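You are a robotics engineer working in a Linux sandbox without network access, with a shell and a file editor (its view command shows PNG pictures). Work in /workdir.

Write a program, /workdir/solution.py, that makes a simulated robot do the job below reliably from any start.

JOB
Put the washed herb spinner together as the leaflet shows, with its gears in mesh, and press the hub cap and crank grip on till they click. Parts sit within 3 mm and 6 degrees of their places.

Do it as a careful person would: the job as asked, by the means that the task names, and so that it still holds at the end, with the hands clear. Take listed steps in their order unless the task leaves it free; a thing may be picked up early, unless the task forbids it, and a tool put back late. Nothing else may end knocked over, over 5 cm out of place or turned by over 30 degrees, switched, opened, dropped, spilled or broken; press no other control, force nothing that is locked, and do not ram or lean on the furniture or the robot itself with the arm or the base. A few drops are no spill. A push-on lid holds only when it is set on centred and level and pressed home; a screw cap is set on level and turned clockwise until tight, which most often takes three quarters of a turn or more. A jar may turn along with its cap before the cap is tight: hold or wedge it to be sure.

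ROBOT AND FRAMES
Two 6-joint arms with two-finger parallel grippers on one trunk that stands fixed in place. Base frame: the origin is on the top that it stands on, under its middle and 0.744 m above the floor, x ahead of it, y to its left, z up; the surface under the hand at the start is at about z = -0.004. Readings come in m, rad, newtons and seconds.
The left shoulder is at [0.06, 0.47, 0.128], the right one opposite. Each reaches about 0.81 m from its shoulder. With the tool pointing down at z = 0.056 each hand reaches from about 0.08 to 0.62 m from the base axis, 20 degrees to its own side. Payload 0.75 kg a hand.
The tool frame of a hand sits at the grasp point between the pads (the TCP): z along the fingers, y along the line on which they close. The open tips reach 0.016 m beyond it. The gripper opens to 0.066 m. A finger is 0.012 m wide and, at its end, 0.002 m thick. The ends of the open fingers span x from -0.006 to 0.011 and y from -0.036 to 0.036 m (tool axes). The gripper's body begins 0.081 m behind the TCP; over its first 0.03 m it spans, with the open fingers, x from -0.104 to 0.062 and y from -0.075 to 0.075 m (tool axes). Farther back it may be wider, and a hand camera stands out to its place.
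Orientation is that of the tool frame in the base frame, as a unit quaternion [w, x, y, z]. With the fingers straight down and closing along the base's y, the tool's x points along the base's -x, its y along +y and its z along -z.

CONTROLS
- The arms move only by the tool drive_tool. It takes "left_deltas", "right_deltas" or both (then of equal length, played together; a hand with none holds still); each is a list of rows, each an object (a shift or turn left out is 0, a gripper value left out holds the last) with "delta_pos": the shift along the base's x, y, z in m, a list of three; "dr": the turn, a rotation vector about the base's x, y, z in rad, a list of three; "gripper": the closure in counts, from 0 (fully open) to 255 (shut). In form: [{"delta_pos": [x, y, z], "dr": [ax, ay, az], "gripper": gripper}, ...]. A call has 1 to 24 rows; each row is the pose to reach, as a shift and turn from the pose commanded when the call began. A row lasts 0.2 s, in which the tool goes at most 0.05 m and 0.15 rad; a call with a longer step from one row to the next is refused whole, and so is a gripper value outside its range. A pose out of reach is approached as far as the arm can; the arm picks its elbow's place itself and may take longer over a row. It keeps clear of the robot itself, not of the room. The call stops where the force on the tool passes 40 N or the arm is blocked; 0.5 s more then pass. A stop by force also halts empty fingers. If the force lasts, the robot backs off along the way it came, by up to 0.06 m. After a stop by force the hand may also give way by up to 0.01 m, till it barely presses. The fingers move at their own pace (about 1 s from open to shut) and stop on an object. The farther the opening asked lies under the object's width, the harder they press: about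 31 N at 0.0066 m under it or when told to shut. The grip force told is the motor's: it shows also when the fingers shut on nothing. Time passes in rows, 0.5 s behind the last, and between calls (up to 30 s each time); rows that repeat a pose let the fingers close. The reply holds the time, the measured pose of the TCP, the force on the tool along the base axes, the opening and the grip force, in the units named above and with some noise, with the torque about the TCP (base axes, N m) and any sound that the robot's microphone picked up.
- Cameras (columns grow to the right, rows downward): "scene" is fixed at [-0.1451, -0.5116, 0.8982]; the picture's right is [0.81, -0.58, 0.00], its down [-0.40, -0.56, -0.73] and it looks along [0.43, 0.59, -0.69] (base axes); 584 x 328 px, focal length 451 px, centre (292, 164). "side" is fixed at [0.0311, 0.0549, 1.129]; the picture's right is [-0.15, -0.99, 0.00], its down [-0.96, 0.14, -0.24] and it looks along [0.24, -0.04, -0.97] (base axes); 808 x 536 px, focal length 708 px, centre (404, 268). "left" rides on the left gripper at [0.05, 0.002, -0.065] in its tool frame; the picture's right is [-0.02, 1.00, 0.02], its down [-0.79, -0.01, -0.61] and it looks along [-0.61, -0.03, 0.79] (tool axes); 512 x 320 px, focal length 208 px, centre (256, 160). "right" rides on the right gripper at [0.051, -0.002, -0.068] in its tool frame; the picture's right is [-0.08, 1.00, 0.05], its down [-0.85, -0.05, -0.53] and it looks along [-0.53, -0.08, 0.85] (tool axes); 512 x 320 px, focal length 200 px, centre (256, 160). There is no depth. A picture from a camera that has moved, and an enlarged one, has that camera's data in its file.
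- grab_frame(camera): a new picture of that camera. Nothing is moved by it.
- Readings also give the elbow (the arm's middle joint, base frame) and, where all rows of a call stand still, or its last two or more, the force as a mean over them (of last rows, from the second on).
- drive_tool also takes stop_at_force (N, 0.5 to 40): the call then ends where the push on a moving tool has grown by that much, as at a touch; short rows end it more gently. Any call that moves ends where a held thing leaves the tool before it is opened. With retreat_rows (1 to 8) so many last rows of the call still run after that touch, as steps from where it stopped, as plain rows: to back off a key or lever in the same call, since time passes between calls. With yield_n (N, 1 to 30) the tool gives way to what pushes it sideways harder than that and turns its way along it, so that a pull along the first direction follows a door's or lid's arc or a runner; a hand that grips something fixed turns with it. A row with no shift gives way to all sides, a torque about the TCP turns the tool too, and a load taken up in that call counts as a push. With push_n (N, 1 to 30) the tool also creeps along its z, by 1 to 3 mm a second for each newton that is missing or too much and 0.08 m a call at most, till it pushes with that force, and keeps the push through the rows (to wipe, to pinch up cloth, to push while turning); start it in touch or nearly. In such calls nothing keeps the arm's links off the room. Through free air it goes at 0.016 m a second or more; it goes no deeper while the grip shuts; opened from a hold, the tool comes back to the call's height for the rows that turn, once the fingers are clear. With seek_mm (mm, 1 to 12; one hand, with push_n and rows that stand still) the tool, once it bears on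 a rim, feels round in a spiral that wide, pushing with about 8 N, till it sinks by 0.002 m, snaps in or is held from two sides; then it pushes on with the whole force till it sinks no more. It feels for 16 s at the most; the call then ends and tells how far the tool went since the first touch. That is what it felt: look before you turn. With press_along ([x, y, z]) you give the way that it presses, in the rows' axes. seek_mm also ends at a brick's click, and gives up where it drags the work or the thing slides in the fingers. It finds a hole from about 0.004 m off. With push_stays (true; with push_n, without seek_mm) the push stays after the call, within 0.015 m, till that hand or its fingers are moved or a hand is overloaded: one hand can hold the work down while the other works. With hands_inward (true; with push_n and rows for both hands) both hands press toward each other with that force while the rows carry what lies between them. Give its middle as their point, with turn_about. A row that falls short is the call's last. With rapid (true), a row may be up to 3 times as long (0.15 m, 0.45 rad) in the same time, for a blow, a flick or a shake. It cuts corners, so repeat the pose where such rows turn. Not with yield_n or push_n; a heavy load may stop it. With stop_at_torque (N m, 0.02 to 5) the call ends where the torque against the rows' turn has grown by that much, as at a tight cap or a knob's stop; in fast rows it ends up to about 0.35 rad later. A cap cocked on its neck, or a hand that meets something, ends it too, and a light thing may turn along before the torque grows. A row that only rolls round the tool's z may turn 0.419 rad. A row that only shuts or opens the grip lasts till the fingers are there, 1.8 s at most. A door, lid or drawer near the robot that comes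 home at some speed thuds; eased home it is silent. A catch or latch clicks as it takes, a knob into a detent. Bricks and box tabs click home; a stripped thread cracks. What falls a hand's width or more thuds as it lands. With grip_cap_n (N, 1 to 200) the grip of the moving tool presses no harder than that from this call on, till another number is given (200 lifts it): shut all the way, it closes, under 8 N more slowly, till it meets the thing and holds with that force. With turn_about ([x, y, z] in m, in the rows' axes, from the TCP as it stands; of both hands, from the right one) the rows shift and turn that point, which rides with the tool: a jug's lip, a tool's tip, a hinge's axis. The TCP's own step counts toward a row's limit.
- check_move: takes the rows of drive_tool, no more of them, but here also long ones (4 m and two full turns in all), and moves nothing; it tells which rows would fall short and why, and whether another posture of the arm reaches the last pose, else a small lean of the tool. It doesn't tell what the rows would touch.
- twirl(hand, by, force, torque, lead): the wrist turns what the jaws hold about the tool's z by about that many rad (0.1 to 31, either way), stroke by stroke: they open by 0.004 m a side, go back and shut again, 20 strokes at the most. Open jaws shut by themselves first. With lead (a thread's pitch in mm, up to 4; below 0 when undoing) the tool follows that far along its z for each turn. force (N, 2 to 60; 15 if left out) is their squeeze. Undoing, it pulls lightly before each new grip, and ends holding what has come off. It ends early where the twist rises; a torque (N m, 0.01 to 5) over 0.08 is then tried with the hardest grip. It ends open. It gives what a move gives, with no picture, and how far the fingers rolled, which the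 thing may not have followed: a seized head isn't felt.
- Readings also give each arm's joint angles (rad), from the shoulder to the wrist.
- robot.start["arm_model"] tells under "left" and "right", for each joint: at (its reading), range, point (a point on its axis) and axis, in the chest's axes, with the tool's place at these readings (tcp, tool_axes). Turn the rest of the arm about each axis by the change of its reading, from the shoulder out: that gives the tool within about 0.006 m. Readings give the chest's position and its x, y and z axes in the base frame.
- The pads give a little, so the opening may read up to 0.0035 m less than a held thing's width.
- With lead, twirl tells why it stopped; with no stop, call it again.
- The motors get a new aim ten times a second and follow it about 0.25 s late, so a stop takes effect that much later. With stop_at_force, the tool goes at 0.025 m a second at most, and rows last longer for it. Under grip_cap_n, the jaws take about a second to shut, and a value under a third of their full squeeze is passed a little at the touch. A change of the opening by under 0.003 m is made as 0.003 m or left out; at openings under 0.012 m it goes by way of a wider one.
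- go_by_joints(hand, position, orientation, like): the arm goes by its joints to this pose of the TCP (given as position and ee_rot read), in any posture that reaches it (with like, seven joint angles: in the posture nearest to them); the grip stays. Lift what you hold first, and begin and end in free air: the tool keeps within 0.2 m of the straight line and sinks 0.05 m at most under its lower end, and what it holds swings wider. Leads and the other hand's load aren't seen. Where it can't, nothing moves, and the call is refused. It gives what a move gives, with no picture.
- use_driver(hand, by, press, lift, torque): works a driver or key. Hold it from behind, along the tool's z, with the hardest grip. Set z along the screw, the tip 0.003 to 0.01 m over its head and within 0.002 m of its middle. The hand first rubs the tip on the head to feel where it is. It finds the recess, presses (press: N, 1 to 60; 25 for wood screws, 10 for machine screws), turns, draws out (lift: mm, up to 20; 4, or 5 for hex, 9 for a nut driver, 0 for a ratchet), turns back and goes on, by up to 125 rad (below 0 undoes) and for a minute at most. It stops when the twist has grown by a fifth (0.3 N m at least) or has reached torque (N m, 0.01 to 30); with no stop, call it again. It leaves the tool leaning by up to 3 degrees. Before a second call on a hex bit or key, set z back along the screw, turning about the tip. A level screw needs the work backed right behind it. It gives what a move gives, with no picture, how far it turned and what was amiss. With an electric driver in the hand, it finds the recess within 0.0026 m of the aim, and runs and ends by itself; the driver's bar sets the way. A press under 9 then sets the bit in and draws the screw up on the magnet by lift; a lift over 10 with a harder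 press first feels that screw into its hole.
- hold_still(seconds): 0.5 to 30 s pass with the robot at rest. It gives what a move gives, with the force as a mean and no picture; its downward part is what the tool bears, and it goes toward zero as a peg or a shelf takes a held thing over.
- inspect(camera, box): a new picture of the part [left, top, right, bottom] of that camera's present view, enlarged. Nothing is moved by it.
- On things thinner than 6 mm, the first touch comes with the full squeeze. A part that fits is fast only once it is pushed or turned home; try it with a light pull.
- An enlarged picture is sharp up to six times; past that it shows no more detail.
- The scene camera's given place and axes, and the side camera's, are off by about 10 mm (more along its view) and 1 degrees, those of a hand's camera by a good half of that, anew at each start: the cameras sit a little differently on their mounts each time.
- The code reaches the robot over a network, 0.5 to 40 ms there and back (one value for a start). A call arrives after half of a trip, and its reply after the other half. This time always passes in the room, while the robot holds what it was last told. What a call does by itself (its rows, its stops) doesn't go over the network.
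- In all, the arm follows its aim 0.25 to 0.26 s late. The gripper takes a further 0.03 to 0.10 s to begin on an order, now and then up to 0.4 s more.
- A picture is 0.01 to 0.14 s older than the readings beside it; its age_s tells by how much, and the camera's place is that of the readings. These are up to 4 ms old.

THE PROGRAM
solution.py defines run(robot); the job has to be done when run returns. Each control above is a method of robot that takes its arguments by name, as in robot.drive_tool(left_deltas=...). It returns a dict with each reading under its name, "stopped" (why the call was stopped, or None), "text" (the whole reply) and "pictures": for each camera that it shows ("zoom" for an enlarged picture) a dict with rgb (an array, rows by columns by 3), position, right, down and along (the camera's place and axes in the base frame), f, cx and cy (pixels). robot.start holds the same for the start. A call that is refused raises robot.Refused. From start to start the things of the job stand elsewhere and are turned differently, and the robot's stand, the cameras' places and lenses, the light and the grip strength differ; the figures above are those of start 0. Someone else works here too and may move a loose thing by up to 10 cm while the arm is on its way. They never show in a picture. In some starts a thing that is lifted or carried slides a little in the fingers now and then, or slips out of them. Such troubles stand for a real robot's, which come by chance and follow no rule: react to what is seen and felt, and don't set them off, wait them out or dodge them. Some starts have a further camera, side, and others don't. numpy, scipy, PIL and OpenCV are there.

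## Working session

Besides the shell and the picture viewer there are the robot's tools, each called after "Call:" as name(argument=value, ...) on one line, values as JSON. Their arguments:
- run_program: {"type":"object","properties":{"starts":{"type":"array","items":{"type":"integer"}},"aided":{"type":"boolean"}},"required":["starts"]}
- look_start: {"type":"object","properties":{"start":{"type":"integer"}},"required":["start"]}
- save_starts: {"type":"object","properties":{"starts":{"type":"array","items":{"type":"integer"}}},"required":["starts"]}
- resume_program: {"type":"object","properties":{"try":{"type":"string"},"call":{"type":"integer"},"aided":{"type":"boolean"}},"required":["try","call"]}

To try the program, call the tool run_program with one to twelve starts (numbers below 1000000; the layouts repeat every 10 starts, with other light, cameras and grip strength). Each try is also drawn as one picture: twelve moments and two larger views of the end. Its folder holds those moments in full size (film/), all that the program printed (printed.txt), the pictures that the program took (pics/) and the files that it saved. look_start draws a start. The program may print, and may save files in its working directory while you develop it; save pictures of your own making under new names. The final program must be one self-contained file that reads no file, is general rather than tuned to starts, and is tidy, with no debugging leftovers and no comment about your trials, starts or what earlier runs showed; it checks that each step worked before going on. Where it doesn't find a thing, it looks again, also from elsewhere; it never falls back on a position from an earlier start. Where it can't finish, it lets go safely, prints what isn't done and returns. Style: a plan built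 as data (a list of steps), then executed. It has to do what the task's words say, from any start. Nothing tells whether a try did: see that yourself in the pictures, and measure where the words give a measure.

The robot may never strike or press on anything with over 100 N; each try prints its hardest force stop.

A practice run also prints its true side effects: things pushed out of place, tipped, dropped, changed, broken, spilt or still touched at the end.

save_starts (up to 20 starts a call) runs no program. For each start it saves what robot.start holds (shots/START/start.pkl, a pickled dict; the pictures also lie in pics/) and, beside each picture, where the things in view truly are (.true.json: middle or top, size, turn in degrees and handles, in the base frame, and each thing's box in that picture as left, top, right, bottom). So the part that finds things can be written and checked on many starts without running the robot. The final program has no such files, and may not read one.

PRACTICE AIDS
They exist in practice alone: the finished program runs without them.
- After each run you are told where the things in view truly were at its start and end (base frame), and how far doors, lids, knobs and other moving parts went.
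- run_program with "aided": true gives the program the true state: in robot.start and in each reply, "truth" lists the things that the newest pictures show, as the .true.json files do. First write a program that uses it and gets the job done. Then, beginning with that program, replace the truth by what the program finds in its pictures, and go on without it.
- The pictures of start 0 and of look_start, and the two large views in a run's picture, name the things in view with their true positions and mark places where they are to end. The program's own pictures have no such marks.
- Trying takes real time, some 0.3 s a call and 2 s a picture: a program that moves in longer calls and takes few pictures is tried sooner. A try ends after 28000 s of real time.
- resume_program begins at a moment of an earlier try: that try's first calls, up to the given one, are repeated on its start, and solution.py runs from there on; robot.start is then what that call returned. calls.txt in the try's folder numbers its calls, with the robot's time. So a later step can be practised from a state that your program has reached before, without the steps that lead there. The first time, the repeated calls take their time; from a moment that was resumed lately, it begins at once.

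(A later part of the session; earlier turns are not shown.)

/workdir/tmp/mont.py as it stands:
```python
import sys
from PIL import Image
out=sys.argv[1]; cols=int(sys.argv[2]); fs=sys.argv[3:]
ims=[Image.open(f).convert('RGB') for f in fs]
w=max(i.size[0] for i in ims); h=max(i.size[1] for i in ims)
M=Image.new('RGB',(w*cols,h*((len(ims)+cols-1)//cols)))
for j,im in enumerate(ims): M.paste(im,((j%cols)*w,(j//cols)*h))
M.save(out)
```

Call:
run_program(starts=[0])

```text
start 0: the program ran to its end; ended at 40 s after 52 calls; force stops 0; side effects: none; picture: runs/003_start0/film.png
truly, at the start (base frame, m): spinner bowl middle [0.38, 0.183, 0.036], turned -63.0 degrees; spinner basket middle [0.268, 0.36, 0.026], turned -121.0 degrees; drive plate middle [0.453, 0.37, 0.023], turned -97.0 degrees; spinner lid middle [0.459, -0.045, 0.009], turned -102.0 degrees; pinion gear middle [0.518, 0.448, 0.005], turned -72.0 degrees; idler gear middle [0.269, -0.138, 0.005], turned -94.0 degrees; idler gear middle [0.26, 0.169, 0.005], turned -111.0 degrees; idler gear middle [0.256, 0.121, 0.005], turned -63.0 degrees; crank wheel middle [0.322, -0.016, 0.017], turned -99.0 degrees; hub cap middle [0.225, 0.013, 0.003], turned 87.0 degrees; crank grip middle [0.173, 0.218, 0.009], turned 78.0 degrees; sediment cartridge middle [0.452, -0.395, 0.042], turned -106.0 degrees; resin cartridge middle [0.34, -0.371, 0.042], turned -116.0 degrees; filter base middle [0.369, -0.571, 0.019], turned -107.0 degrees; filter housing middle [0.486, -0.293, 0.056], turned 103.0 degrees; seal ring middle [0.226, -0.458, 0.012], turned -92.0 degrees
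truly, at the end (base frame, m): spinner bowl middle [0.38, 0.183, 0.036], turned -63.0 degrees; spinner basket middle [0.268, 0.36, 0.026], turned -121.0 degrees; drive plate middle [0.453, 0.37, 0.023], turned -97.0 degrees; spinner lid middle [0.459, -0.045, 0.009], turned -102.0 degrees; pinion gear middle [0.518, 0.448, 0.005], turned -72.0 degrees; idler gear middle [0.269, -0.138, 0.005], turned -94.0 degrees; idler gear middle [0.26, 0.169, 0.005], turned -111.0 degrees; idler gear middle [0.256, 0.121, 0.005], turned -63.0 degrees; crank wheel middle [0.322, -0.016, 0.017], turned -99.0 degrees; hub cap middle [0.225, 0.013, 0.003], turned 87.0 degrees; crank grip middle [0.173, 0.218, 0.009], turned 78.0 degrees; sediment cartridge middle [0.452, -0.395, 0.042], turned -106.0 degrees; resin cartridge middle [0.34, -0.371, 0.042], turned -116.0 degrees; filter base middle [0.369, -0.571, 0.019], turned -107.0 degrees; filter housing middle [0.486, -0.293, 0.056], turned 103.0 degrees; seal ring middle [0.226, -0.458, 0.012], turned -92.0 degrees
0.7] [-3.9, 4.0, -1.5] 0.0661 None []
mv [0.    0.    0.001] [0. 0. 0.]
   0.34 29.2 [0.3277, 0.2426, 0.1724] [-0.01, -0.001, 1.0, 0.004] [0.702, 0.003, 0.0, 1.754, 0.007, 1.407, 0.7] [-3.4, 3.5, -1.0] 0.0661 None []
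mv [0.    0.    0.001] [0. 0. 0.]
   0.35 29.9 [0.3282, 0.2419, 0.1751] [-0.01, -0.001, 1.0, 0.003] [0.702, 0.003, 0.0, 1.745, 0.007, 1.412, 0.7] [-3.7, 4.5, -2.8] 0.0661 None []
mv [-0.    -0.    -0.001] [0. 0. 0.]
   0.34 30.6 [0.3285, 0.2417, 0.1751] [-0.009, -0.001, 1.0, 0.003] [0.702, 0.003, 0.0, 1.745, 0.007, 1.41, 0.7] [-0.9, 1.0, 0.3] 0.0661 None []
mv [-0.    -0.    -0.001] [0. 0. 0.]
   0.34 31.4 [0.329, 0.2413, 0.1748] [-0.008, -0.001, 1.0, 0.003] [0.702, 0.003, 0.0, 1.745, 0.007, 1.408, 0.7] [-0.6, 1.1, 0.4] 0.0661 None []
mv [-0.    -0.    -0.001] [0. 0. 0.]
   0.45 32.1 [0.3295, 0.2409, 0.1748] [-0.007, -0.001, 1.0, 0.001] [0.702, 0.003, 0.0, 1.745, 0.007, 1.405, 0.7] [1.2, 0.1, 1.1] 0.0661 None []
mv [-0.    -0.    -0.001] [0. 0. 0.]
   0.34 32.9 [0.3297, 0.2405, 0.1743] [-0.006, -0.001, 1.0, 0.001] [0.702, 0.003, 0.0, 1.745, 0.007, 1.401, 0.7] [1.4, -0.2, 1.9] 0.0661 None []
mv [-0.    -0.    -0.001] [0. 0. 0.]
   0.34 33.6 [0.3301, 0.2404, 0.1736] [-0.005, -0.001, 1.0, 0.0] [0.702, 0.003, 0.0, 1.749, 0.007, 1.396, 0.7] [0.0, 0.6, 2.1] 0.0661 None []
mv [-0.    -0.    -0.001] [0. 0. 0.]
   0.33 34.3 [0.3303, 0.2402, 0.1732] [-0.004, -0.001, 1.0, 0.0] [0.702, 0.005, 0.0, 1.749, 0.007, 1.395, 0.7] [0.7, 0.1, 2.4] 0.0661 None []
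mv [-0.    -0.    -0.001] [0. 0. 0.]
   0.37 35.1 [0.3303, 0.2401, 0.172] [-0.004, -0.001, 1.0, -0.001] [0.702, 0.007, 0.0, 1.752, 0.007, 1.389, 0.7] [-0.1, 0.7, 3.2] 0.0661 None []
mv [-0.    -0.    -0.001] [0. 0. 0.]
   0.34 35.8 [0.3298, 0.2402, 0.1707] [-0.005, -0.001, 1.0, 0.0] [0.702, 0.007, 0.0, 1.756, 0.007, 1.388, 0.7] [1.1, 0.6, 2.2] 0.0661 None []
   0.47 37.0 [0.3305, 0.241, 0.1703] [-0.003, -0.002, 1.0, 0.003] [0.703, 0.007, 0.0, 1.756, 0.0, 1.388, 0.705] [0.0, 2.3, 0.9] 0.0329 None []
0.39521265029907227 taken dict_keys(['stopped', 'text', 'taken', 'pictures'])
   0.46 38.1 [0.3305, 0.2409, 0.17] [-0.003, -0.002, 1.0, 0.003] [0.703, 0.009, 0.0, 1.756, 0.0, 1.388, 0.705] [-0.6, 1.7, 1.3] 0.0 None []
0.28993821144104004 taken dict_keys(['stopped', 'text', 'taken', 'pictures'])
   0.62 39.7 [0.3301, 0.2412, 0.1698] [-0.004, -0.002, 1.0, 0.004] [0.703, 0.009, 0.0, 1.756, 0.0, 1.389, 0.705] [0.1, 1.1, 1.3] 0.0661 None []
0.2915840148925781 taken dict_keys(['stopped', 'text', 'taken', 'pictures'])
```

```bash
cd /workdir; d=$(ls -d runs/* | tail -1); cat $d/printed.txt | cut -c1-700; ls $d/pics | wc -l; ls $d/pics | tail
```

```text
/workdir/runs/003_start0 ['.link', 'solution.py', 'printed.txt', 'pics'] 3.13.15 (main, Aug  5 2026, 12:25:43) [GCC 15.3.0] 2
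mv [ 0.04 -0.15 -0.17] [0. 0. 0.]
   0.96 2.2 [0.3312, 0.2413, 0.1742] [-0.006, 0.001, 1.0, 0.001] [0.696, 0.007, 0.0, 1.745, 0.007, 1.401, 0.693] [-0.6, 0.5, 2.2] 0.0661 None []
t: 2.2
left_position: [0.3312, 0.2413, 0.1742]
left_ee_rot: [-0.006, 0.001, 1.0, 0.001]
left_wrist_force: [-0.6, 0.5, 2.2]
left_wrist_torque: [0.04, 0.08, -0.11]
left_grip_width: 0.0661
left_grip_force: 0.1
left_joint angles: [0.696, 0.007, 0.0, 1.745, 0.007, 1.401, 0.693]
left_elbow: [0.107, 0.4309, 0.428]
right_position: [0.3943, -0.4699, 0.202]
right_ee_rot: [-0.01, 0.002, 1.0, -0.002]
right_wrist_force: [-0.1, 0.5, 0.3]
right_wrist_torque: [0.01, -0.04, 0.03]
right_grip_width: 0.0661
right_grip_force: 0.1
right_joint angles: [0.002, -0.065, 0.0, 1.735, -0.003, 1.492, 0.005]
right_elbow: [0.1001, -0.47, 0.4311]
left joints allow a turn about the tool's z of: [3.665, -2.269]
chest position: [-0.0, 0.0, 0.128]
chest axes: [[1.0, 0.0, 0.0], [0.0, 1.0, 0.0], [0.0, 0.0, 1.0]]
<class 'dict'> <class 'dict'> dict_keys(['stopped', 'text', 't', 'left_position', 'left_ee_rot', 'left_wrist_force', 'left_wrist_torque', 'left_grip_width', 'left_grip_force', 'left_joint angles', 'left_elbow', 'right_position', 'right_ee_rot', 'right_wrist_force', 'right_wrist_torque', 'right_grip_width', 'right_grip_force', 'right_joint angles', 'right_elbow', "left joints allow a turn about the tool's z of", 'chest position', 'chest axes', 'pictures'])
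{'stopped': None, 'text': 'left hand would fall short: row 1 (row 1: the arm is stretched; short by 0.17 m and 0.0 rad; no clear posture reaches the last pose from here)', 'left hand would fall short': 'row 1 (row 1: the arm is stretched; short by 0.17 m and 0.0 rad; no clear posture reaches the last pose from here)', 'pictures': {}}
{'stopped': None, 'text': 'every row is in reach', 'every row is in reach': '', 'pictures': {}}
t: 4.8
left_position: [0.3315, 0.2411, 0.1737]
left_ee_rot: [-0.006, 0.0, 1.0, 0.0]
left_wrist_force: [-0.6, 0.2, 1.1]
left_mean force: [0.01, 0.9, 2.01]
left_wrist_torque: [0.01, 0.09, -0.07]
left_grip_width: 0.0661
left_grip_force: 0.2
left_joint angles: [0.696, 0.007, 0.0, 1.745, 0.007, 1.4, 0.695]
left_elbow: [0.1069, 0.43, 0.428]
right_position: [0.3943, -0.4699, 0.202]
right_ee_rot: [-0.01, 0.002, 1.0, -0.002]
right_wrist_force: [0.6, -1.1, 0.4]
right_mean force: [0.55, -0.58, 0.25]
right_wrist_torque: [0.05, -0.03, 0.02]
right_grip_width: 0.0661
right_grip_force: 0.0
right_joint angles: [0.002, -0.065, 0.0, 1.735, -0.003, 1.492, 0.005]
right_elbow: [0.1001, -0.47, 0.4311]
chest position: [-0.0, 0.0, 0.128]
chest axes: [[1.0, 0.0, 0.0], [0.0, 1.0, 0.0], [0.0, 0.0, 1.0]]
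mv [0.001 0.    0.   ] [0. 0. 0.]
   0.32 5.5 [0.3321, 0.2405, 0.1731] [-0.005, 0.0, 1.0, 0.0] [0.696, 0.01, 0.0, 1.745, 0.007, 1.396, 0.695] [-0.2, -0.4, 1.7] 0.0661 None []
mv [0.001 0.    0.   ] [0. 0. 0.]
   0.43 6.3 [0.3318, 0.2406, 0.1724] [-0.006, 0.0, 1.0, 0.001] [0.696, 0.012, 0.0, 1.745, 0.007, 1.396, 0.695] [-1.2, 0.9, 1.2] 0.0661 None []
mv [0.001 0.    0.   ] [0. 0. 0.]
   0.31 7.0 [0.3318, 0.2406, 0.1724] [-0.006, 0.0, 1.0, 0.001] [0.696, 0.012, 0.0, 1.745, 0.007, 1.396, 0.695] [0.1, 0.5, 1.2] 0.0661 None []
mv [0.001 0.    0.   ] [0. 0. 0.]
   0.33 7.7 [0.3321, 0.2404, 0.171] [-0.007, 0.0, 1.0, 0.002] [0.696, 0.016, 0.0, 1.745, 0.007, 1.395, 0.695] [-1.8, 0.7, 0.6] 0.0661 None []
mv [0.001 0.    0.   ] [0. 0. 0.]
   0.34 8.5 [0.3328, 0.2409, 0.1697] [-0.009, 0.0, 1.0, 0.002] [0.695, 0.019, 0.0, 1.745, 0.007, 1.395, 0.693] [-3.5, 2.0, 0.0] 0.0661 None []
mv [0.001 0.    0.   ] [0. 0. 0.]
   0.36 9.2 [0.3328, 0.2409, 0.1696] [-0.009, 0.0, 1.0, 0.002] [0.695, 0.019, 0.0, 1.745, 0.007, 1.395, 0.693] [-3.1, 1.4, -1.0] 0.0661 None []
mv [-0.001 -0.    -0.   ] [0. 0. 0.]
   0.34 9.9 [0.3328, 0.2409, 0.1696] [-0.009, 0.0, 1.0, 0.002] [0.695, 0.019, 0.0, 1.745, 0.007, 1.395, 0.693] [-4.6, 2.6, -1.3] 0.0661 None []
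mv [-0.001 -0.    -0.   ] [0. 0. 0.]
   0.35 10.7 [0.3328, 0.2409, 0.1696] [-0.009, 0.0, 1.0, 0.002] [0.695, 0.019, 0.0, 1.745, 0.007, 1.395, 0.693] [-2.2, 0.5, -0.5] 0.0661 None []
mv [-0.001 -0.    -0.   ] [0. 0. 0.]
   0.45 11.4 [0.3328, 0.2409, 0.1696] [-0.009, 0.0, 1.0, 0.002] [0.695, 0.019, 0.0, 1.745, 0.007, 1.395, 0.693] [-0.7, -1.4, 0.3] 0.0661 None []
mv [-0.001 -0.    -0.   ] [0. 0. 0.]
   0.34 12.2 [0.3328, 0.2409, 0.1696] [-0.009, 0.0, 1.0, 0.002] [0.695, 0.019, 0.0, 1.745, 0.007, 1.395, 0.693] [2.3, -2.0, 0.4] 0.0661 None []
mv [-0.001 -0.    -0.   ] [0. 0. 0.]
   0.33 12.9 [0.3325, 0.2411, 0.1691] [-0.009, 0.0, 1.0, 0.003] [0.695, 0.019, 0.0, 1.747, 0.007, 1.395, 0.693] [4.2, -3.4, 2.5] 0.0661 None []
mv [-0.001 -0.    -0.   ] [0. 0. 0.]
   0.33 13.7 [0.3323, 0.2412, 0.1689] [-0.01, 0.0, 1.0, 0.003] [0.695, 0.019, 0.0, 1.747, 0.007, 1.395, 0.693] [5.7, -3.0, 1.5] 0.0661 None []
mv [-0.001 -0.    -0.   ] [0. 0. 0.]
   0.34 14.4 [0.3311, 0.2419, 0.1672] [-0.011, 0.0, 1.0, 0.005] [0.695, 0.019, 0.0, 1.754, 0.007, 1.393, 0.693] [6.1, -3.7, 0.1] 0.0661 None []
mv [-0.001 -0.    -0.   ] [0. 0. 0.]
   0.32 15.1 [0.3311, 0.2419, 0.167] [-0.011, 0.0, 1.0, 0.005] [0.695, 0.019, 0.0, 1.754, 0.007, 1.393, 0.693] [6.1, -3.7, 0.9] 0.0661 None []
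mv [0.    0.001 0.   ] [0. 0. 0.]
   0.33 15.9 [0.3307, 0.2426, 0.1673] [-0.01, 0.0, 1.0, 0.004] [0.695, 0.014, 0.0, 1.758, 0.007, 1.393, 0.693] [5.6, -3.9, 0.9] 0.0661 None []
mv [0.    0.001 0.   ] [0. 0. 0.]
   0.43 16.6 [0.3305, 0.2427, 0.1669] [-0.011, 0.0, 1.0, 0.005] [0.695, 0.014, 0.0, 1.759, 0.007, 1.391, 0.693] [5.3, -4.0, 1.0] 0.0661 None []
mv [0.    0.001 0.   ] [0. 0. 0.]
   0.31 17.3 [0.3295, 0.2435, 0.1674] [-0.01, 0.0, 1.0, 0.004] [0.695, 0.01, 0.0, 1.763, 0.007, 1.391, 0.693] [6.4, -4.7, 1.1] 0.0661 None []
mv [0.    0.001 0.   ] [0. 0. 0.]
   0.34 18.1 [0.329, 0.2443, 0.167] [-0.011, 0.0, 1.0, 0.005] [0.695, 0.007, 0.0, 1.768, 0.007, 1.391, 0.693] [4.7, -5.8, 1.5] 0.0661 None []
mv [0.    0.001 0.   ] [0. 0. 0.]
   0.32 18.8 [0.329, 0.2443, 0.167] [-0.011, 0.0, 1.0, 0.005] [0.695, 0.007, 0.0, 1.768, 0.007, 1.391, 0.693] [4.2, -4.9, 0.4] 0.0661 None []
mv [0.    0.001 0.   ] [0. 0. 0.]
   0.32 19.6 [0.3279, 0.2453, 0.1667] [-0.011, 0.0, 1.0, 0.005] [0.695, 0.003, 0.0, 1.773, 0.007, 1.388, 0.691] [4.5, -5.5, 1.8] 0.0661 None []
mv [-0.    -0.001 -0.   ] [0. 0. 0.]
   0.32 20.3 [0.328, 0.2455, 0.1667] [-0.011, 0.0, 1.0, 0.005] [0.693, 0.003, 0.0, 1.773, 0.007, 1.388, 0.691] [3.0, -3.8, -0.4] 0.0661 None []
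mv [-0.    -0.001 -0.   ] [0. 0. 0.]
   0.33 21.0 [0.328, 0.2455, 0.1667] [-0.011, 0.0, 1.0, 0.005] [0.693, 0.003, 0.0, 1.773, 0.007, 1.388, 0.691] [0.8, -1.7, -1.7] 0.0661 None []
mv [-0.    -0.001 -0.   ] [0. 0. 0.]
   0.44 21.8 [0.328, 0.2455, 0.1667] [-0.011, 0.0, 1.0, 0.005] [0.693, 0.003, 0.0, 1.773, 0.007, 1.388, 0.691] [-1.3, 1.3, -2.2] 0.0661 None []
mv [-0.    -0.001 -0.   ] [0. 0. 0.]
   0.32 22.5 [0.328, 0.2455, 0.1667] [-0.011, 0.0, 1.0, 0.005] [0.693, 0.003, 0.0, 1.773, 0.007, 1.388, 0.691] [-1.8, 1.3, -2.2] 0.0661 None []
mv [-0.    -0.001 -0.   ] [0. 0. 0.]
   0.33 23.3 [0.3279, 0.2454, 0.1675] [-0.011, 0.0, 1.0, 0.005] [0.693, 0.003, 0.0, 1.77, 0.007, 1.393, 0.691] [-1.9, 3.1, -3.1] 0.0661 None []
mv [-0.    -0.001 -0.   ] [0. 0. 0.]
   0.32 24.0 [0.3274, 0.2449, 0.1675] [-0.011, 0.0, 1.0, 0.005] [0.695, 0.003, 0.0, 1.77, 0.007, 1.393, 0.695] [-2.4, 2.7, -1.5] 0.0661 None []
mv [-0.    -0.001 -0.   ] [0. 0. 0.]
   0.32 24.7 [0.3274, 0.244, 0.1681] [-0.01, -0.001, 1.0, 0.004] [0.698, 0.003, 0.0, 1.768, 0.007, 1.393, 0.696] [-4.3, 4.1, -1.4] 0.0661 None []
mv [-0.    -0.001 -0.   ] [0. 0. 0.]
   0.34 25.5 [0.3276, 0.2434, 0.1685] [-0.01, -0.001, 1.0, 0.004] [0.7, 0.003, 0.0, 1.766, 0.007, 1.393, 0.698] [-4.6, 4.8, -2.4] 0.0661 None []
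mv [0.    0.    0.001] [0. 0. 0.]
   0.33 26.2 [0.3282, 0.2427, 0.1698] [-0.009, -0.001, 1.0, 0.003] [0.7, 0.003, 0.0, 1.763, 0.007, 1.393, 0.698] [-4.6, 4.2, -1.8] 0.0661 None []
mv [0.    0.    0.001] [0. 0. 0.]
   0.47 26.9 [0.3279, 0.2427, 0.1704] [-0.01, -0.001, 1.0, 0.003] [0.7, 0.003, 0.0, 1.759, 0.007, 1.398, 0.698] [-3.7, 4.1, -2.5] 0.0661 None []
mv [0.    0.    0.001] [0. 0. 0.]
   0.33 27.7 [0.3277, 0.2426, 0.171] [-0.01, -0.001, 1.0, 0.004] [0.702, 0.003, 0.0, 1.758, 0.007, 1.4, 0.7] [-3.2, 5.0, -2.2] 0.0661 None []
mv [0.    0.    0.001] [0. 0. 0.]
   0.34 28.4 [0.3276, 0.2426, 0.1713] [-0.01, -0.001, 1.0, 0.004] [0.702, 0.003, 0.0, 1.756, 0.007, 1.403, 0.7] [-3.9, 4.0, -1.5] 0.0661 None []
mv [0.    0.    0.001] [0. 0. 0.]
   0.34 29.2 [0.3277, 0.2426, 0.1724] [-0.01, -0.001, 1.0, 0.004] [0.702, 0.003, 0.0, 1.754, 0.007, 1.407, 0.7] [-3.4, 3.5, -1.0] 0.0661 None []
mv [0.    0.    0.001] [0. 0. 0.]
   0.35 29.9 [0.3282, 0.2419, 0.1751] [-0.01, -0.001, 1.0, 0.003] [0.702, 0.003, 0.0, 1.745, 0.007, 1.412, 0.7] [-3.7, 4.5, -2.8] 0.0661 None []
mv [-0.    -0.    -0.001] [0. 0. 0.]
   0.34 30.6 [0.3285, 0.2417, 0.1751] [-0.009, -0.001, 1.0, 0.003] [0.702, 0.003, 0.0, 1.745, 0.007, 1.41, 0.7] [-0.9, 1.0, 0.3] 0.0661 None []
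mv [-0.    -0.    -0.001] [0. 0. 0.]
   0.34 31.4 [0.329, 0.2413, 0.1748] [-0.008, -0.001, 1.0, 0.003] [0.702, 0.003, 0.0, 1.745, 0.007, 1.408, 0.7] [-0.6, 1.1, 0.4] 0.0661 None []
mv [-0.    -0.    -0.001] [0. 0. 0.]
   0.45 32.1 [0.3295, 0.2409, 0.1748] [-0.007, -0.001, 1.0, 0.001] [0.702, 0.003, 0.0, 1.745, 0.007, 1.405, 0.7] [1.2, 0.1, 1.1] 0.0661 None []
mv [-0.    -0.    -0.001] [0. 0. 0.]
   0.34 32.9 [0.3297, 0.2405, 0.1743] [-0.006, -0.001, 1.0, 0.001] [0.702, 0.003, 0.0, 1.745, 0.007, 1.401, 0.7] [1.4, -0.2, 1.9] 0.0661 None []
mv [-0.    -0.    -0.001] [0. 0. 0.]
   0.34 33.6 [0.3301, 0.2404, 0.1736] [-0.005, -0.001, 1.0, 0.0] [0.702, 0.003, 0.0, 1.749, 0.007, 1.396, 0.7] [0.0, 0.6, 2.1] 0.0661 None []
mv [-0.    -0.    -0.001] [0. 0. 0.]
   0.33 34.3 [0.3303, 0.2402, 0.1732] [-0.004, -0.001, 1.0, 0.0] [0.702, 0.005, 0.0, 1.749, 0.007, 1.395, 0.7] [0.7, 0.1, 2.4] 0.0661 None []
mv [-0.    -0.    -0.001] [0. 0. 0.]
   0.37 35.1 [0.3303, 0.2401, 0.172] [-0.004, -0.001, 1.0, -0.001] [0.702, 0.007, 0.0, 1.752, 0.007, 1.389, 0.7] [-0.1, 0.7, 3.2] 0.0661 None []
mv [-0.    -0.    -0.001] [0. 0. 0.]
   0.34 35.8 [0.3298, 0.2402, 0.1707] [-0.005, -0.001, 1.0, 0.0] [0.702, 0.007, 0.0, 1.756, 0.007, 1.388, 0.7] [1.1, 0.6, 2.2] 0.0661 None []
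   0.47 37.0 [0.3305, 0.241, 0.1703] [-0.003, -0.002, 1.0, 0.003] [0.703, 0.007, 0.0, 1.756, 0.0, 1.388, 0.705] [0.0, 2.3, 0.9] 0.0329 None []
0.39521265029907227 taken dict_keys(['stopped', 'text', 'taken', 'pictures'])
   0.46 38.1 [0.3305, 0.2409, 0.17] [-0.003, -0.002, 1.0, 0.003] [0.703, 0.009, 0.0, 1.756, 0.0, 1.388, 0.705] [-0.6, 1.7, 1.3] 0.0 None []
0.28993821144104004 taken dict_keys(['stopped', 'text', 'taken', 'pictures'])
   0.62 39.7 [0.3301, 0.2412, 0.1698] [-0.004, -0.002, 1.0, 0.004] [0.703, 0.009, 0.0, 1.756, 0.0, 1.389, 0.705] [0.1, 1.1, 1.3] 0.0661 None []
0.2915840148925781 taken dict_keys(['stopped', 'text', 'taken', 'pictures'])
14
000_scene.json
000_scene.png
000_side.json
000_side.png
055_left.json
055_left.png
057_left.json
057_left.png
059_left.json
059_left.png
```

```bash
cd /workdir/runs/003_start0/pics; python3 /workdir/tmp/mont.py /workdir/tmp/a.png 3 05*_left.png; cat 055_left.json
```

```text
{"position": [0.282, 0.2426, 0.236], "right": [0.0178, 0.9998, -0.0115], "down": [0.7953, -0.0073, 0.6062], "along": [0.606, -0.0199, -0.7952], "f": 207.8, "cx": 256.0, "cy": 160.0, "age_s": 0.045}
```

View /workdir/tmp/a.png

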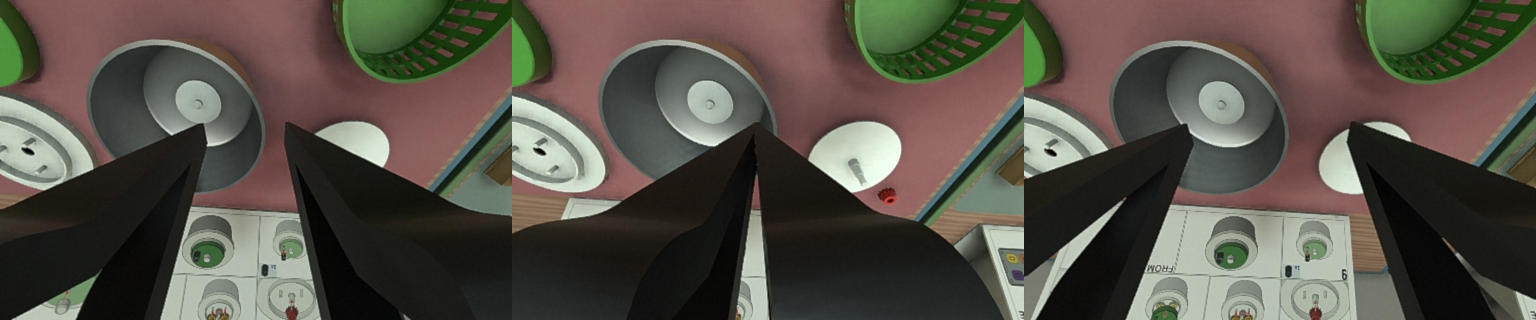

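```bash
cd /workdir; mkdir -p dev; cat > dev/base.py <<'E'
import numpy as np, time, pickle
from scipy.spatial.transform import Rotation as Rot
J=[0,1,3,4,5,6]
def Rq(q): return Rot.from_quat([q[1],q[2],q[3],q[0]]).as_matrix()
def rv(v): return Rot.from_rotvec(v).as_matrix()
def lg(R): return Rot.from_matrix(R).as_rotvec()
def pose(R=None,p=None):
    T=np.eye(4)
    if R is not None:T[:3,:3]=R
    if p is not None:T[:3,3]=p
    return T
inv=np.linalg.inv
class Kin:
    def __init__(s,start,h):
        m=start['arm_model'][h]; c=np.array(start['chest position'])
        s.q0=np.array(m['at'])[J]; s.p=np.array(m['point'])[J]+c; s.a=np.array(m['axis'])[J]; s.a/=np.linalg.norm(s.a,axis=1)[:,None]
        s.rng=np.array(m['range'])[J]
        s.T0=pose(Rot.from_matrix(np.array(m['tool_axes']).T).as_matrix(),np.array(m['tcp'])+c)
    def fk(s,q,jac=False):
        T=np.eye(4);A=[];P=[]
        for i in range(6):
            A.append(T[:3,:3]@s.a[i]);P.append(T[:3,:3]@s.p[i]+T[:3,3])
            R=rv(s.a[i]*(q[i]-s.q0[i])); T=T@pose(R,s.p[i]-R@s.p[i])
        T=T@s.T0
        if jac:
            A=np.array(A);P=np.array(P)
            return T,np.vstack([np.cross(A,T[:3,3]-P).T,A.T])
        return T
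    def ik(s,G,q):
        q=q.copy()
        for i in range(60):
            T,Jm=s.fk(q,True); e=np.r_[G[:3,3]-T[:3,3],lg(G[:3,:3]@T[:3,:3].T)]
            if np.abs(e).max()<1e-7:break
            d=np.linalg.solve(Jm.T@Jm+1e-6*np.eye(6),Jm.T@e); q+=d*min(1,0.3/np.abs(d).max())
        return q
def down(yaw=0,tilt=0): return rv([0,0,yaw])@rv([0,-tilt,0])@np.diag([-1.,1,-1])
class Arm:
    def __init__(s,robot,h):
        s.r=robot;s.h=h;s.k=Kin(robot.start,h);s.take(robot.start);s.cmd=s.T.copy()
    def take(s,r):
        s.last=r;h=s.h;s.T=pose(Rq(r[h+'_ee_rot']),r[h+'_position']);s.q=np.array(r[h+'_joint angles'])[J];s.F=np.array(r[h+'_wrist_force']);s.M=np.array(r[h+'_wrist_torque']);s.w=r[h+'_grip_width']
    def drive(s,Ts,grip=None,**k):
        for i in range(0,len(Ts),24):
            rows=[{'delta_pos':(T[:3,3]-s.cmd[:3,3]).tolist(),'dr':lg(T[:3,:3]@s.cmd[:3,:3].T).tolist()} for T in Ts[i:i+24]]
            if grip is not None: rows[0]['gripper']=grip
            r=s.r.drive_tool(**{s.h+'_deltas':rows},**k);s.take(r);s.cmd=Ts[i:i+24][-1].copy()
            if r['stopped']: print('STOP',r['stopped']);break
        return r
    def go(s,G,step=0.035,hold=0,**k):
        d=G[:3,3]-s.cmd[:3,3];w=lg(G[:3,:3]@s.cmd[:3,:3].T)
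        n=int(max(np.linalg.norm(d)/step,np.linalg.norm(w)/0.13))+1
        Ts=[pose(rv(w*(i+1)/n)@s.cmd[:3,:3],s.cmd[:3,3]+d*(i+1)/n) for i in range(n)]
        return s.drive(Ts+Ts[-1:]*hold,**k)
E
cat > dev/e1.py <<'E'
def run(robot):
    a=Arm(robot,'left'); log=[]
    for P in ([0.38,0.2,0.17],[0.26,0.3,0.14]):
        G=pose(down(np.arctan2(P[1]-0.47,P[0]-0.06)),P); a.go(G); q0=a.k.ik(G,a.q)
        for j in range(6):
            for d in [0.05,0,-0.05,0]:
                q=q0.copy();q[j]+=d*(1 if j<3 else 2);a.go(a.k.fk(q),step=0.008,hold=1)
                pic=robot.grab_frame(camera='left')['pictures']['left'] if d==0 else None
                log.append(dict(j=j,d=d,qc=q,q=a.q,T=a.T,F=a.F,M=a.M,pic=pic))
    pickle.dump((a.k.__dict__,log),open('log.pkl','wb'))
E
cat dev/base.py dev/e1.py > solution.py
```

```text
(no output)
```

Call:
run_program(starts=[0,1,3])

```text
start 0: the program ran to its end; ended at 64 s after 74 calls; force stops 0; side effects: none; picture: runs/004_start0/film.png
truly, at the start (base frame, m): spinner bowl middle [0.38, 0.183, 0.036], turned -63.0 degrees; spinner basket middle [0.268, 0.36, 0.026], turned -121.0 degrees; drive plate middle [0.453, 0.37, 0.023], turned -97.0 degrees; spinner lid middle [0.459, -0.045, 0.009], turned -102.0 degrees; pinion gear middle [0.518, 0.448, 0.005], turned -72.0 degrees; idler gear middle [0.269, -0.138, 0.005], turned -94.0 degrees; idler gear middle [0.26, 0.169, 0.005], turned -111.0 degrees; idler gear middle [0.256, 0.121, 0.005], turned -63.0 degrees; crank wheel middle [0.322, -0.016, 0.017], turned -99.0 degrees; hub cap middle [0.225, 0.013, 0.003], turned 87.0 degrees; crank grip middle [0.173, 0.218, 0.009], turned 78.0 degrees; sediment cartridge middle [0.452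, -0.395, 0.042], turned -106.0 degrees; resin cartridge middle [0.34, -0.371, 0.042], turned -116.0 degrees; filter base middle [0.369, -0.571, 0.019], turned -107.0 degrees; filter housing middle [0.486, -0.293, 0.056], turned 103.0 degrees; seal ring middle [0.226, -0.458, 0.012], turned -92.0 degrees
truly, at the end (base frame, m): spinner bowl middle [0.38, 0.183, 0.036], turned -63.0 degrees; spinner basket middle [0.268, 0.36, 0.026], turned -121.0 degrees; drive plate middle [0.453, 0.37, 0.023], turned -97.0 degrees; spinner lid middle [0.459, -0.045, 0.009], turned -102.0 degrees; pinion gear middle [0.518, 0.448, 0.005], turned -72.0 degrees; idler gear middle [0.269, -0.138, 0.005], turned -94.0 degrees; idler gear middle [0.26, 0.169, 0.005], turned -111.0 degrees; idler gear middle [0.256, 0.121, 0.005], turned -63.0 degrees; crank wheel middle [0.322, -0.016, 0.017], turned -99.0 degrees; hub cap middle [0.225, 0.013, 0.003], turned 87.0 degrees; crank grip middle [0.173, 0.218, 0.009], turned 78.0 degrees; sediment cartridge middle [0.452, -0.395, 0.042], turned -106.0 degrees; resin cartridge middle [0.34, -0.371, 0.042], turned -116.0 degrees; filter base middle [0.369, -0.571, 0.019], turned -107.0 degrees; filter housing middle [0.486, -0.293, 0.056], turned 103.0 degrees; seal ring middle [0.226, -0.458, 0.012], turned -92.0 degrees

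start 1: the program ran to its end; ended at 62 s after 74 calls; force stops 0; side effects: none; picture: runs/004_start1/film.png
truly, at the start (base frame, m): spinner bowl middle [0.424, 0.183, 0.036], turned -88.0 degrees; spinner basket middle [0.486, 0.329, 0.026], turned -93.0 degrees; drive plate middle [0.259, 0.361, 0.023], turned -89.0 degrees; spinner lid middle [0.442, -0.026, 0.009], turned -67.0 degrees; pinion gear middle [0.239, 0.217, 0.005], turned -39.0 degrees; idler gear middle [0.301, 0.171, 0.005], turned -76.0 degrees; idler gear middle [0.378, -0.137, 0.005], turned -70.0 degrees; idler gear middle [0.328, -0.107, 0.005], turned -89.0 degrees; crank wheel middle [0.292, 0.002, 0.017], turned -125.0 degrees; hub cap middle [0.2, 0.08, 0.003], turned 124.0 degrees; crank grip middle [0.421, 0.446, 0.009], turned 71.0 degrees; filter base middle [0.387, -0.556, 0.02], turned -89.0 degrees; resin cartridge middle [0.375, -0.335, 0.042], turned -136.0 degrees; sediment cartridge middle [0.494, -0.339, 0.042], turned -140.0 degrees; carbon cartridge middle [0.286, -0.332, 0.042], turned -43.0 degrees; seal ring middle [0.234, -0.462, 0.011], turned -109.0 degrees
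truly, at the end (base frame, m): spinner bowl middle [0.424, 0.183, 0.036], turned -88.0 degrees; spinner basket middle [0.486, 0.329, 0.026], turned -93.0 degrees; drive plate middle [0.259, 0.361, 0.023], turned -89.0 degrees; spinner lid middle [0.442, -0.026, 0.009], turned -67.0 degrees; pinion gear middle [0.239, 0.217, 0.005], turned -39.0 degrees; idler gear middle [0.301, 0.171, 0.005], turned -76.0 degrees; idler gear middle [0.378, -0.137, 0.005], turned -70.0 degrees; idler gear middle [0.328, -0.107, 0.005], turned -89.0 degrees; crank wheel middle [0.292, 0.002, 0.017], turned -125.0 degrees; hub cap middle [0.2, 0.08, 0.003], turned 124.0 degrees; crank grip middle [0.421, 0.446, 0.009], turned 71.0 degrees; filter base middle [0.387, -0.556, 0.02], turned -89.0 degrees; resin cartridge middle [0.375, -0.335, 0.042], turned -136.0 degrees; sediment cartridge middle [0.494, -0.339, 0.042], turned -140.0 degrees; carbon cartridge middle [0.286, -0.332, 0.042], turned -43.0 degrees; seal ring middle [0.234, -0.462, 0.011], turned -109.0 degrees

start 3: the program ran to its end; ended at 64 s after 74 calls; force stops 0; side effects: none; picture: runs/004_start3/film.png
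truly, at the start (base frame, m): spinner bowl middle [0.367, 0.237, 0.038], turned -86.0 degrees; spinner basket middle [0.438, 0.434, 0.029], turned -74.0 degrees; drive plate middle [0.286, 0.413, 0.026], turned -70.0 degrees; spinner lid middle [0.455, 0.041, 0.012], turned -91.0 degrees; pinion gear middle [0.365, -0.064, 0.008], turned -120.0 degrees; idler gear middle [0.206, 0.243, 0.008], turned -44.0 degrees; idler gear middle [0.261, 0.194, 0.008], turned -91.0 degrees; idler gear middle [0.348, 0.533, 0.008], turned -116.0 degrees; crank wheel middle [0.318, 0.027, 0.02], turned -77.0 degrees; hub cap middle [0.218, -0.023, 0.006], turned 99.0 degrees; crank grip middle [0.214, 0.147, 0.013], turned 138.0 degrees; seal ring middle [0.301, -0.459, 0.015], turned -90.0 degrees; carbon cartridge middle [0.345, -0.331, 0.045], turned -83.0 degrees; filter base middle [0.483, -0.537, 0.022], turned -107.0 degrees; seal ring middle [0.3, -0.558, 0.015], turned -90.0 degrees; seal rest middle [0.3, -0.558, 0.006], turned -90.0 degrees
truly, at the end (base frame, m): spinner bowl middle [0.367, 0.237, 0.038], turned -86.0 degrees; spinner basket middle [0.438, 0.434, 0.029], turned -74.0 degrees; drive plate middle [0.286, 0.413, 0.026], turned -70.0 degrees; spinner lid middle [0.455, 0.041, 0.012], turned -91.0 degrees; pinion gear middle [0.365, -0.064, 0.008], turned -120.0 degrees; idler gear middle [0.206, 0.243, 0.008], turned -44.0 degrees; idler gear middle [0.261, 0.194, 0.008], turned -91.0 degrees; idler gear middle [0.348, 0.533, 0.008], turned -116.0 degrees; crank wheel middle [0.318, 0.027, 0.02], turned -77.0 degrees; hub cap middle [0.218, -0.023, 0.006], turned 99.0 degrees; crank grip middle [0.214, 0.147, 0.013], turned 138.0 degrees; seal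 ring middle [0.301, -0.459, 0.015], turned -90.0 degrees; carbon cartridge middle [0.345, -0.331, 0.045], turned -83.0 degrees; filter base middle [0.483, -0.537, 0.022], turned -107.0 degrees; seal ring middle [0.3, -0.558, 0.015], turned -90.0 degrees; seal rest middle [0.3, -0.558, 0.006], turned -90.0 degrees
```

```bash
cd /workdir; cat > tmp/a.py <<'E'
import sys,glob,cv2; sys.path.insert(0,'dev')
from base import *
np.set_printoptions(precision=1,suppress=True,linewidth=200)
for d in sorted(glob.glob('runs/*/log.pkl'))[-3:]:
    kd,log=pickle.load(open(d,'rb')); k=Kin.__new__(Kin);k.__dict__=kd
    print(d,'fk err',max(np.linalg.norm(k.fk(l['q'])[:3,3]-l['T'][:3,3]) for l in log))
    for i in range(0,len(log),4):
        L=log[i:i+4];j=L[0]['j']
        e=np.array([(k.ik(l['T'],l['q'])-l['qc'])[j] for l in L])*1000
        tau=np.array([(k.fk(l['q'],True)[1].T@np.r_[l['F'],l['M']])[j] for l in L])
        A,B=[cv2.cvtColor(L[m]['pic']['rgb'],cv2.COLOR_RGB2GRAY) for m in (1,3)]
        mask=np.zeros_like(A);mask[5:110,100:400]=1
        p=cv2.goodFeaturesToTrack(A,40,0.05,5,mask=mask);p2,st,_=cv2.calcOpticalFlowPyrLK(A,B,p,None)
        pa,pb=L[1]['pic'],L[3]['pic']
        def tab(pc,uv):
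            r=pc['along']+np.outer((uv[:,0]-256)/pc['f'],pc['right'])+np.outer((uv[:,1]-160)/pc['f'],pc['down'])
            return pc['position']+r*((0.03-pc['position'][2])/r[:,2])[:,None]
        print(j,e,np.round(tau*100),'unexplained mm',np.median(tab(pa,p[:,0])-tab(pb,p2[:,0]),axis=0)[:2]*1000)
E
python3 tmp/a.py
```

```text
runs/004_start0/log.pkl fk err 0.000931396975705376
0 [-2.6  5.9  7.2 -5.6] [-11.  12.  25.  -5.] unexplained mm [ 0.8 -0.2]
1 [-8.  21.4 15.7 -9.9] [ -87.  128.   67. -108.] unexplained mm [ 0.5 -2.8]
2 [ 9.1 23.7 26.4  6. ] [-123.  210.  217. -121.] unexplained mm [  2.4 -16.4]
3 [ 1.6  4.   9.5 -1.9] [ 8. -6.  6.  3.] unexplained mm [ 0.5 -0.5]
4 [-10.9  -3.9  -4.7  -6.5] [-45. -12.   5. -39.] unexplained mm [ 0.1 -0.2]
5 [ -6.4   2.7   2.5 -10.3] [-7.  9. 10. -4.] unexplained mm [0.1 0.1]
0 [-1.2  9.   7.5 -7. ] [-20.  24.  39. -12.] unexplained mm [0. 0.]
1 [-17.2  -3.1  -2.1 -11. ] [-67.  -4.  19. -15.] unexplained mm [0.5 0.1]
2 [-0.7 17.6 17.3  4.1] [ -84.  182.  172. -148.] unexplained mm [ 0.2 -0.5]
3 [-1.5  7.9  9.4  3.2] [ -3. -10.  23.  13.] unexplained mm [ 0.1 -0.1]
4 [ 0.4  2.1 -0.3  2.9] [  2. -14. -59.  -2.] unexplained mm [0.  0.1]
5 [-8.1  8.8 11.7 -7.7] [-11.  12.  12.  -6.] unexplained mm [-0.5  0. ]
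runs/004_start1/log.pkl fk err 0.0009377246625064658
0 [ 1.6  9.5  6.4 -3.4] [-47.   3.  -6. -46.] unexplained mm [-0.4 -0.4]
1 [-8.4 15.  16.3 -7.3] [  9. 169. 157.  22.] unexplained mm [0.4 0.4]
2 [ 3.1 18.8 23.4  9.3] [-39. 194. 227. -85.] unexplained mm [-0.5 -0. ]
3 [-3.4  5.9  4.7 -3.8] [-22.  -7. -12.   4.] unexplained mm [ 0.  -0.4]
4 [-5.8 -4.8 -5.5 -7.2] [106.  14.  37.  81.] unexplained mm [0.  0.1]
5 [-12.5   7.4   5.5  -6.3] [-10.  12.   8.  -8.] unexplained mm [ 0.4 -0.4]
0 [-5.   3.1  0.2 -7.5] [ -8.  30.  18. -27.] unexplained mm [ 0.1 -0.2]
1 [-19.4  -0.3   1.  -18.8] [-42.  44.  71. -16.] unexplained mm [0.4 0.3]
2 [ 3.5 12.3 10.  -0.5] [ -80.  172.  166. -144.] unexplained mm [-0.4  0.4]
3 [-3.2  2.5  5.4 -2.7] [ -3. -22.  10. -26.] unexplained mm [ 0.  -0.2]
4 [ 1.8  0.6  0.8 -0.2] [-71. -22. -27. -48.] unexplained mm [ 0.1 -0. ]
5 [-2.4  6.1  6.5 -7.3] [ -9.   3.   9. -11.] unexplained mm [-0.  -0.2]
runs/004_start3/log.pkl fk err 0.0009320726812714849
0 [-3.5  4.   7.9 -8. ] [-37.   0. -13. -25.] unexplained mm [0.2 1. ]
1 [-9.9  9.8 13.7 -7.5] [ 16.  71. 180.  60.] unexplained mm [-3.  -0.2]
2 [ 1.7 18.1 17.6  2.1] [  33.  246.  246. -106.] unexplained mm [-2.4  0.7]
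3 [-3.1  8.3  3.  -1.4] [ -9. -14.  -7.  -4.] unexplained mm [ 0.4 -0.1]
4 [-7.7 -4.4 -1.3 -6.3] [ 48. -23.  11.   1.] unexplained mm [-0.6  0.2]
5 [-12.    5.2  -0.2  -5.3] [-10.  10.   8.  -4.] unexplained mm [-0.1  0.1]
0 [-3.3  2.5  7.  -4.8] [ -8.  37.  25. -43.] unexplained mm [ 0.1 -0.1]
1 [-18.   -0.4  -3.  -15.3] [-39.  -4.  12. -28.] unexplained mm [ 0.2 -0. ]
2 [-0.6 12.7 20.2  1.2] [-169.  194.  198. -148.] unexplained mm [-0.6  0.4]
3 [-4.5  2.5 10.8  1.1] [-22.  21.  20. -14.] unexplained mm [ 0.1 -0.2]
4 [ 4.2  4.9 10.7  1.1] [-29. -46.   8. -44.] unexplained mm [-0.2  0.1]
5 [-1.9  8.4  2.3 -7.5] [-7. 11.  8. -5.] unexplained mm [0.1 0.3]
```

```bash
cd /workdir; cat > dev/e2.py <<'E'
def run(robot):
    a=Arm(robot,'left'); log=[]; rng=np.random.default_rng(0)
    W=np.array([5.5,11,8,4,2,7])*1e-3
    P=[0.38,0.2,0.15]
    G=pose(down(np.arctan2(P[1]-0.47,P[0]-0.06)),P); a.go(G)
    modes={'a':[(-1)**i*x for i,x in enumerate(np.linspace(2.5,0,24))],
           'b':[(-1)**(i//2)*x for i,x in enumerate(np.repeat(np.linspace(2.0,0.4,11),2))]+[0],
           'c':[(-1)**i*x for i,x in enumerate(np.linspace(1.6,0.6,23))]+[0],
           'd':[(-1)**i*x for i,x in enumerate(np.linspace(2.0,0.5,9))]+[0],
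           'e':[-4,-4,-3,-2,-1,0,0.5,1,1]}
    for m,seq in modes.items():
        for n in range(12):
            G2=G.copy();G2[:3,3]+=rng.uniform(-0.004,0.004,3)*(n>3)
            q0=a.k.ik(G2,a.q)
            a.drive([a.k.fk(q0+W*x) for x in seq])
            pic=robot.grab_frame(camera='left')['pictures']['left']
            log.append(dict(m=m,G=G2,qc=q0,q=a.q,T=a.T,F=a.F,M=a.M,pic=pic,t=a.last['t']))
    for n in range(6):
        a.take(robot.hold_still(seconds=2)); log.append(dict(m='h',G=G2,qc=q0,q=a.q,T=a.T,F=a.F,M=a.M,t=a.last['t']))
    for n in range(6):
        a.drive([a.cmd]); log.append(dict(m='z',G=G2,qc=q0,q=a.q,T=a.T,F=a.F,M=a.M,t=a.last['t']))
    pickle.dump((a.k.__dict__,log),open('log.pkl','wb'))
E
cat dev/base.py dev/e2.py > solution.py
```

```text
(no output)
```

Call:
run_program(starts=[0])

```text
start 0: the program ran to its end; ended at 273 s after 133 calls; force stops 0; side effects: none; picture: runs/005_start0/film.png
truly, at the start (base frame, m): spinner bowl middle [0.38, 0.183, 0.036], turned -63.0 degrees; spinner basket middle [0.268, 0.36, 0.026], turned -121.0 degrees; drive plate middle [0.453, 0.37, 0.023], turned -97.0 degrees; spinner lid middle [0.459, -0.045, 0.009], turned -102.0 degrees; pinion gear middle [0.518, 0.448, 0.005], turned -72.0 degrees; idler gear middle [0.269, -0.138, 0.005], turned -94.0 degrees; idler gear middle [0.26, 0.169, 0.005], turned -111.0 degrees; idler gear middle [0.256, 0.121, 0.005], turned -63.0 degrees; crank wheel middle [0.322, -0.016, 0.017], turned -99.0 degrees; hub cap middle [0.225, 0.013, 0.003], turned 87.0 degrees; crank grip middle [0.173, 0.218, 0.009], turned 78.0 degrees; sediment cartridge middle [0.452, -0.395, 0.042], turned -106.0 degrees; resin cartridge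 middle [0.34, -0.371, 0.042], turned -116.0 degrees; filter base middle [0.369, -0.571, 0.019], turned -107.0 degrees; filter housing middle [0.486, -0.293, 0.056], turned 103.0 degrees; seal ring middle [0.226, -0.458, 0.012], turned -92.0 degrees
truly, at the end (base frame, m): spinner bowl middle [0.38, 0.183, 0.036], turned -63.0 degrees; spinner basket middle [0.268, 0.36, 0.026], turned -121.0 degrees; drive plate middle [0.453, 0.37, 0.023], turned -97.0 degrees; spinner lid middle [0.459, -0.045, 0.009], turned -102.0 degrees; pinion gear middle [0.518, 0.448, 0.005], turned -72.0 degrees; idler gear middle [0.269, -0.138, 0.005], turned -94.0 degrees; idler gear middle [0.26, 0.169, 0.005], turned -111.0 degrees; idler gear middle [0.256, 0.121, 0.005], turned -63.0 degrees; crank wheel middle [0.322, -0.016, 0.017], turned -99.0 degrees; hub cap middle [0.225, 0.013, 0.003], turned 87.0 degrees; crank grip middle [0.173, 0.218, 0.009], turned 78.0 degrees; sediment cartridge middle [0.452, -0.395, 0.042], turned -106.0 degrees; resin cartridge middle [0.34, -0.371, 0.042], turned -116.0 degrees; filter base middle [0.369, -0.571, 0.019], turned -107.0 degrees; filter housing middle [0.486, -0.293, 0.056], turned 103.0 degrees; seal ring middle [0.226, -0.458, 0.012], turned -92.0 degrees
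```

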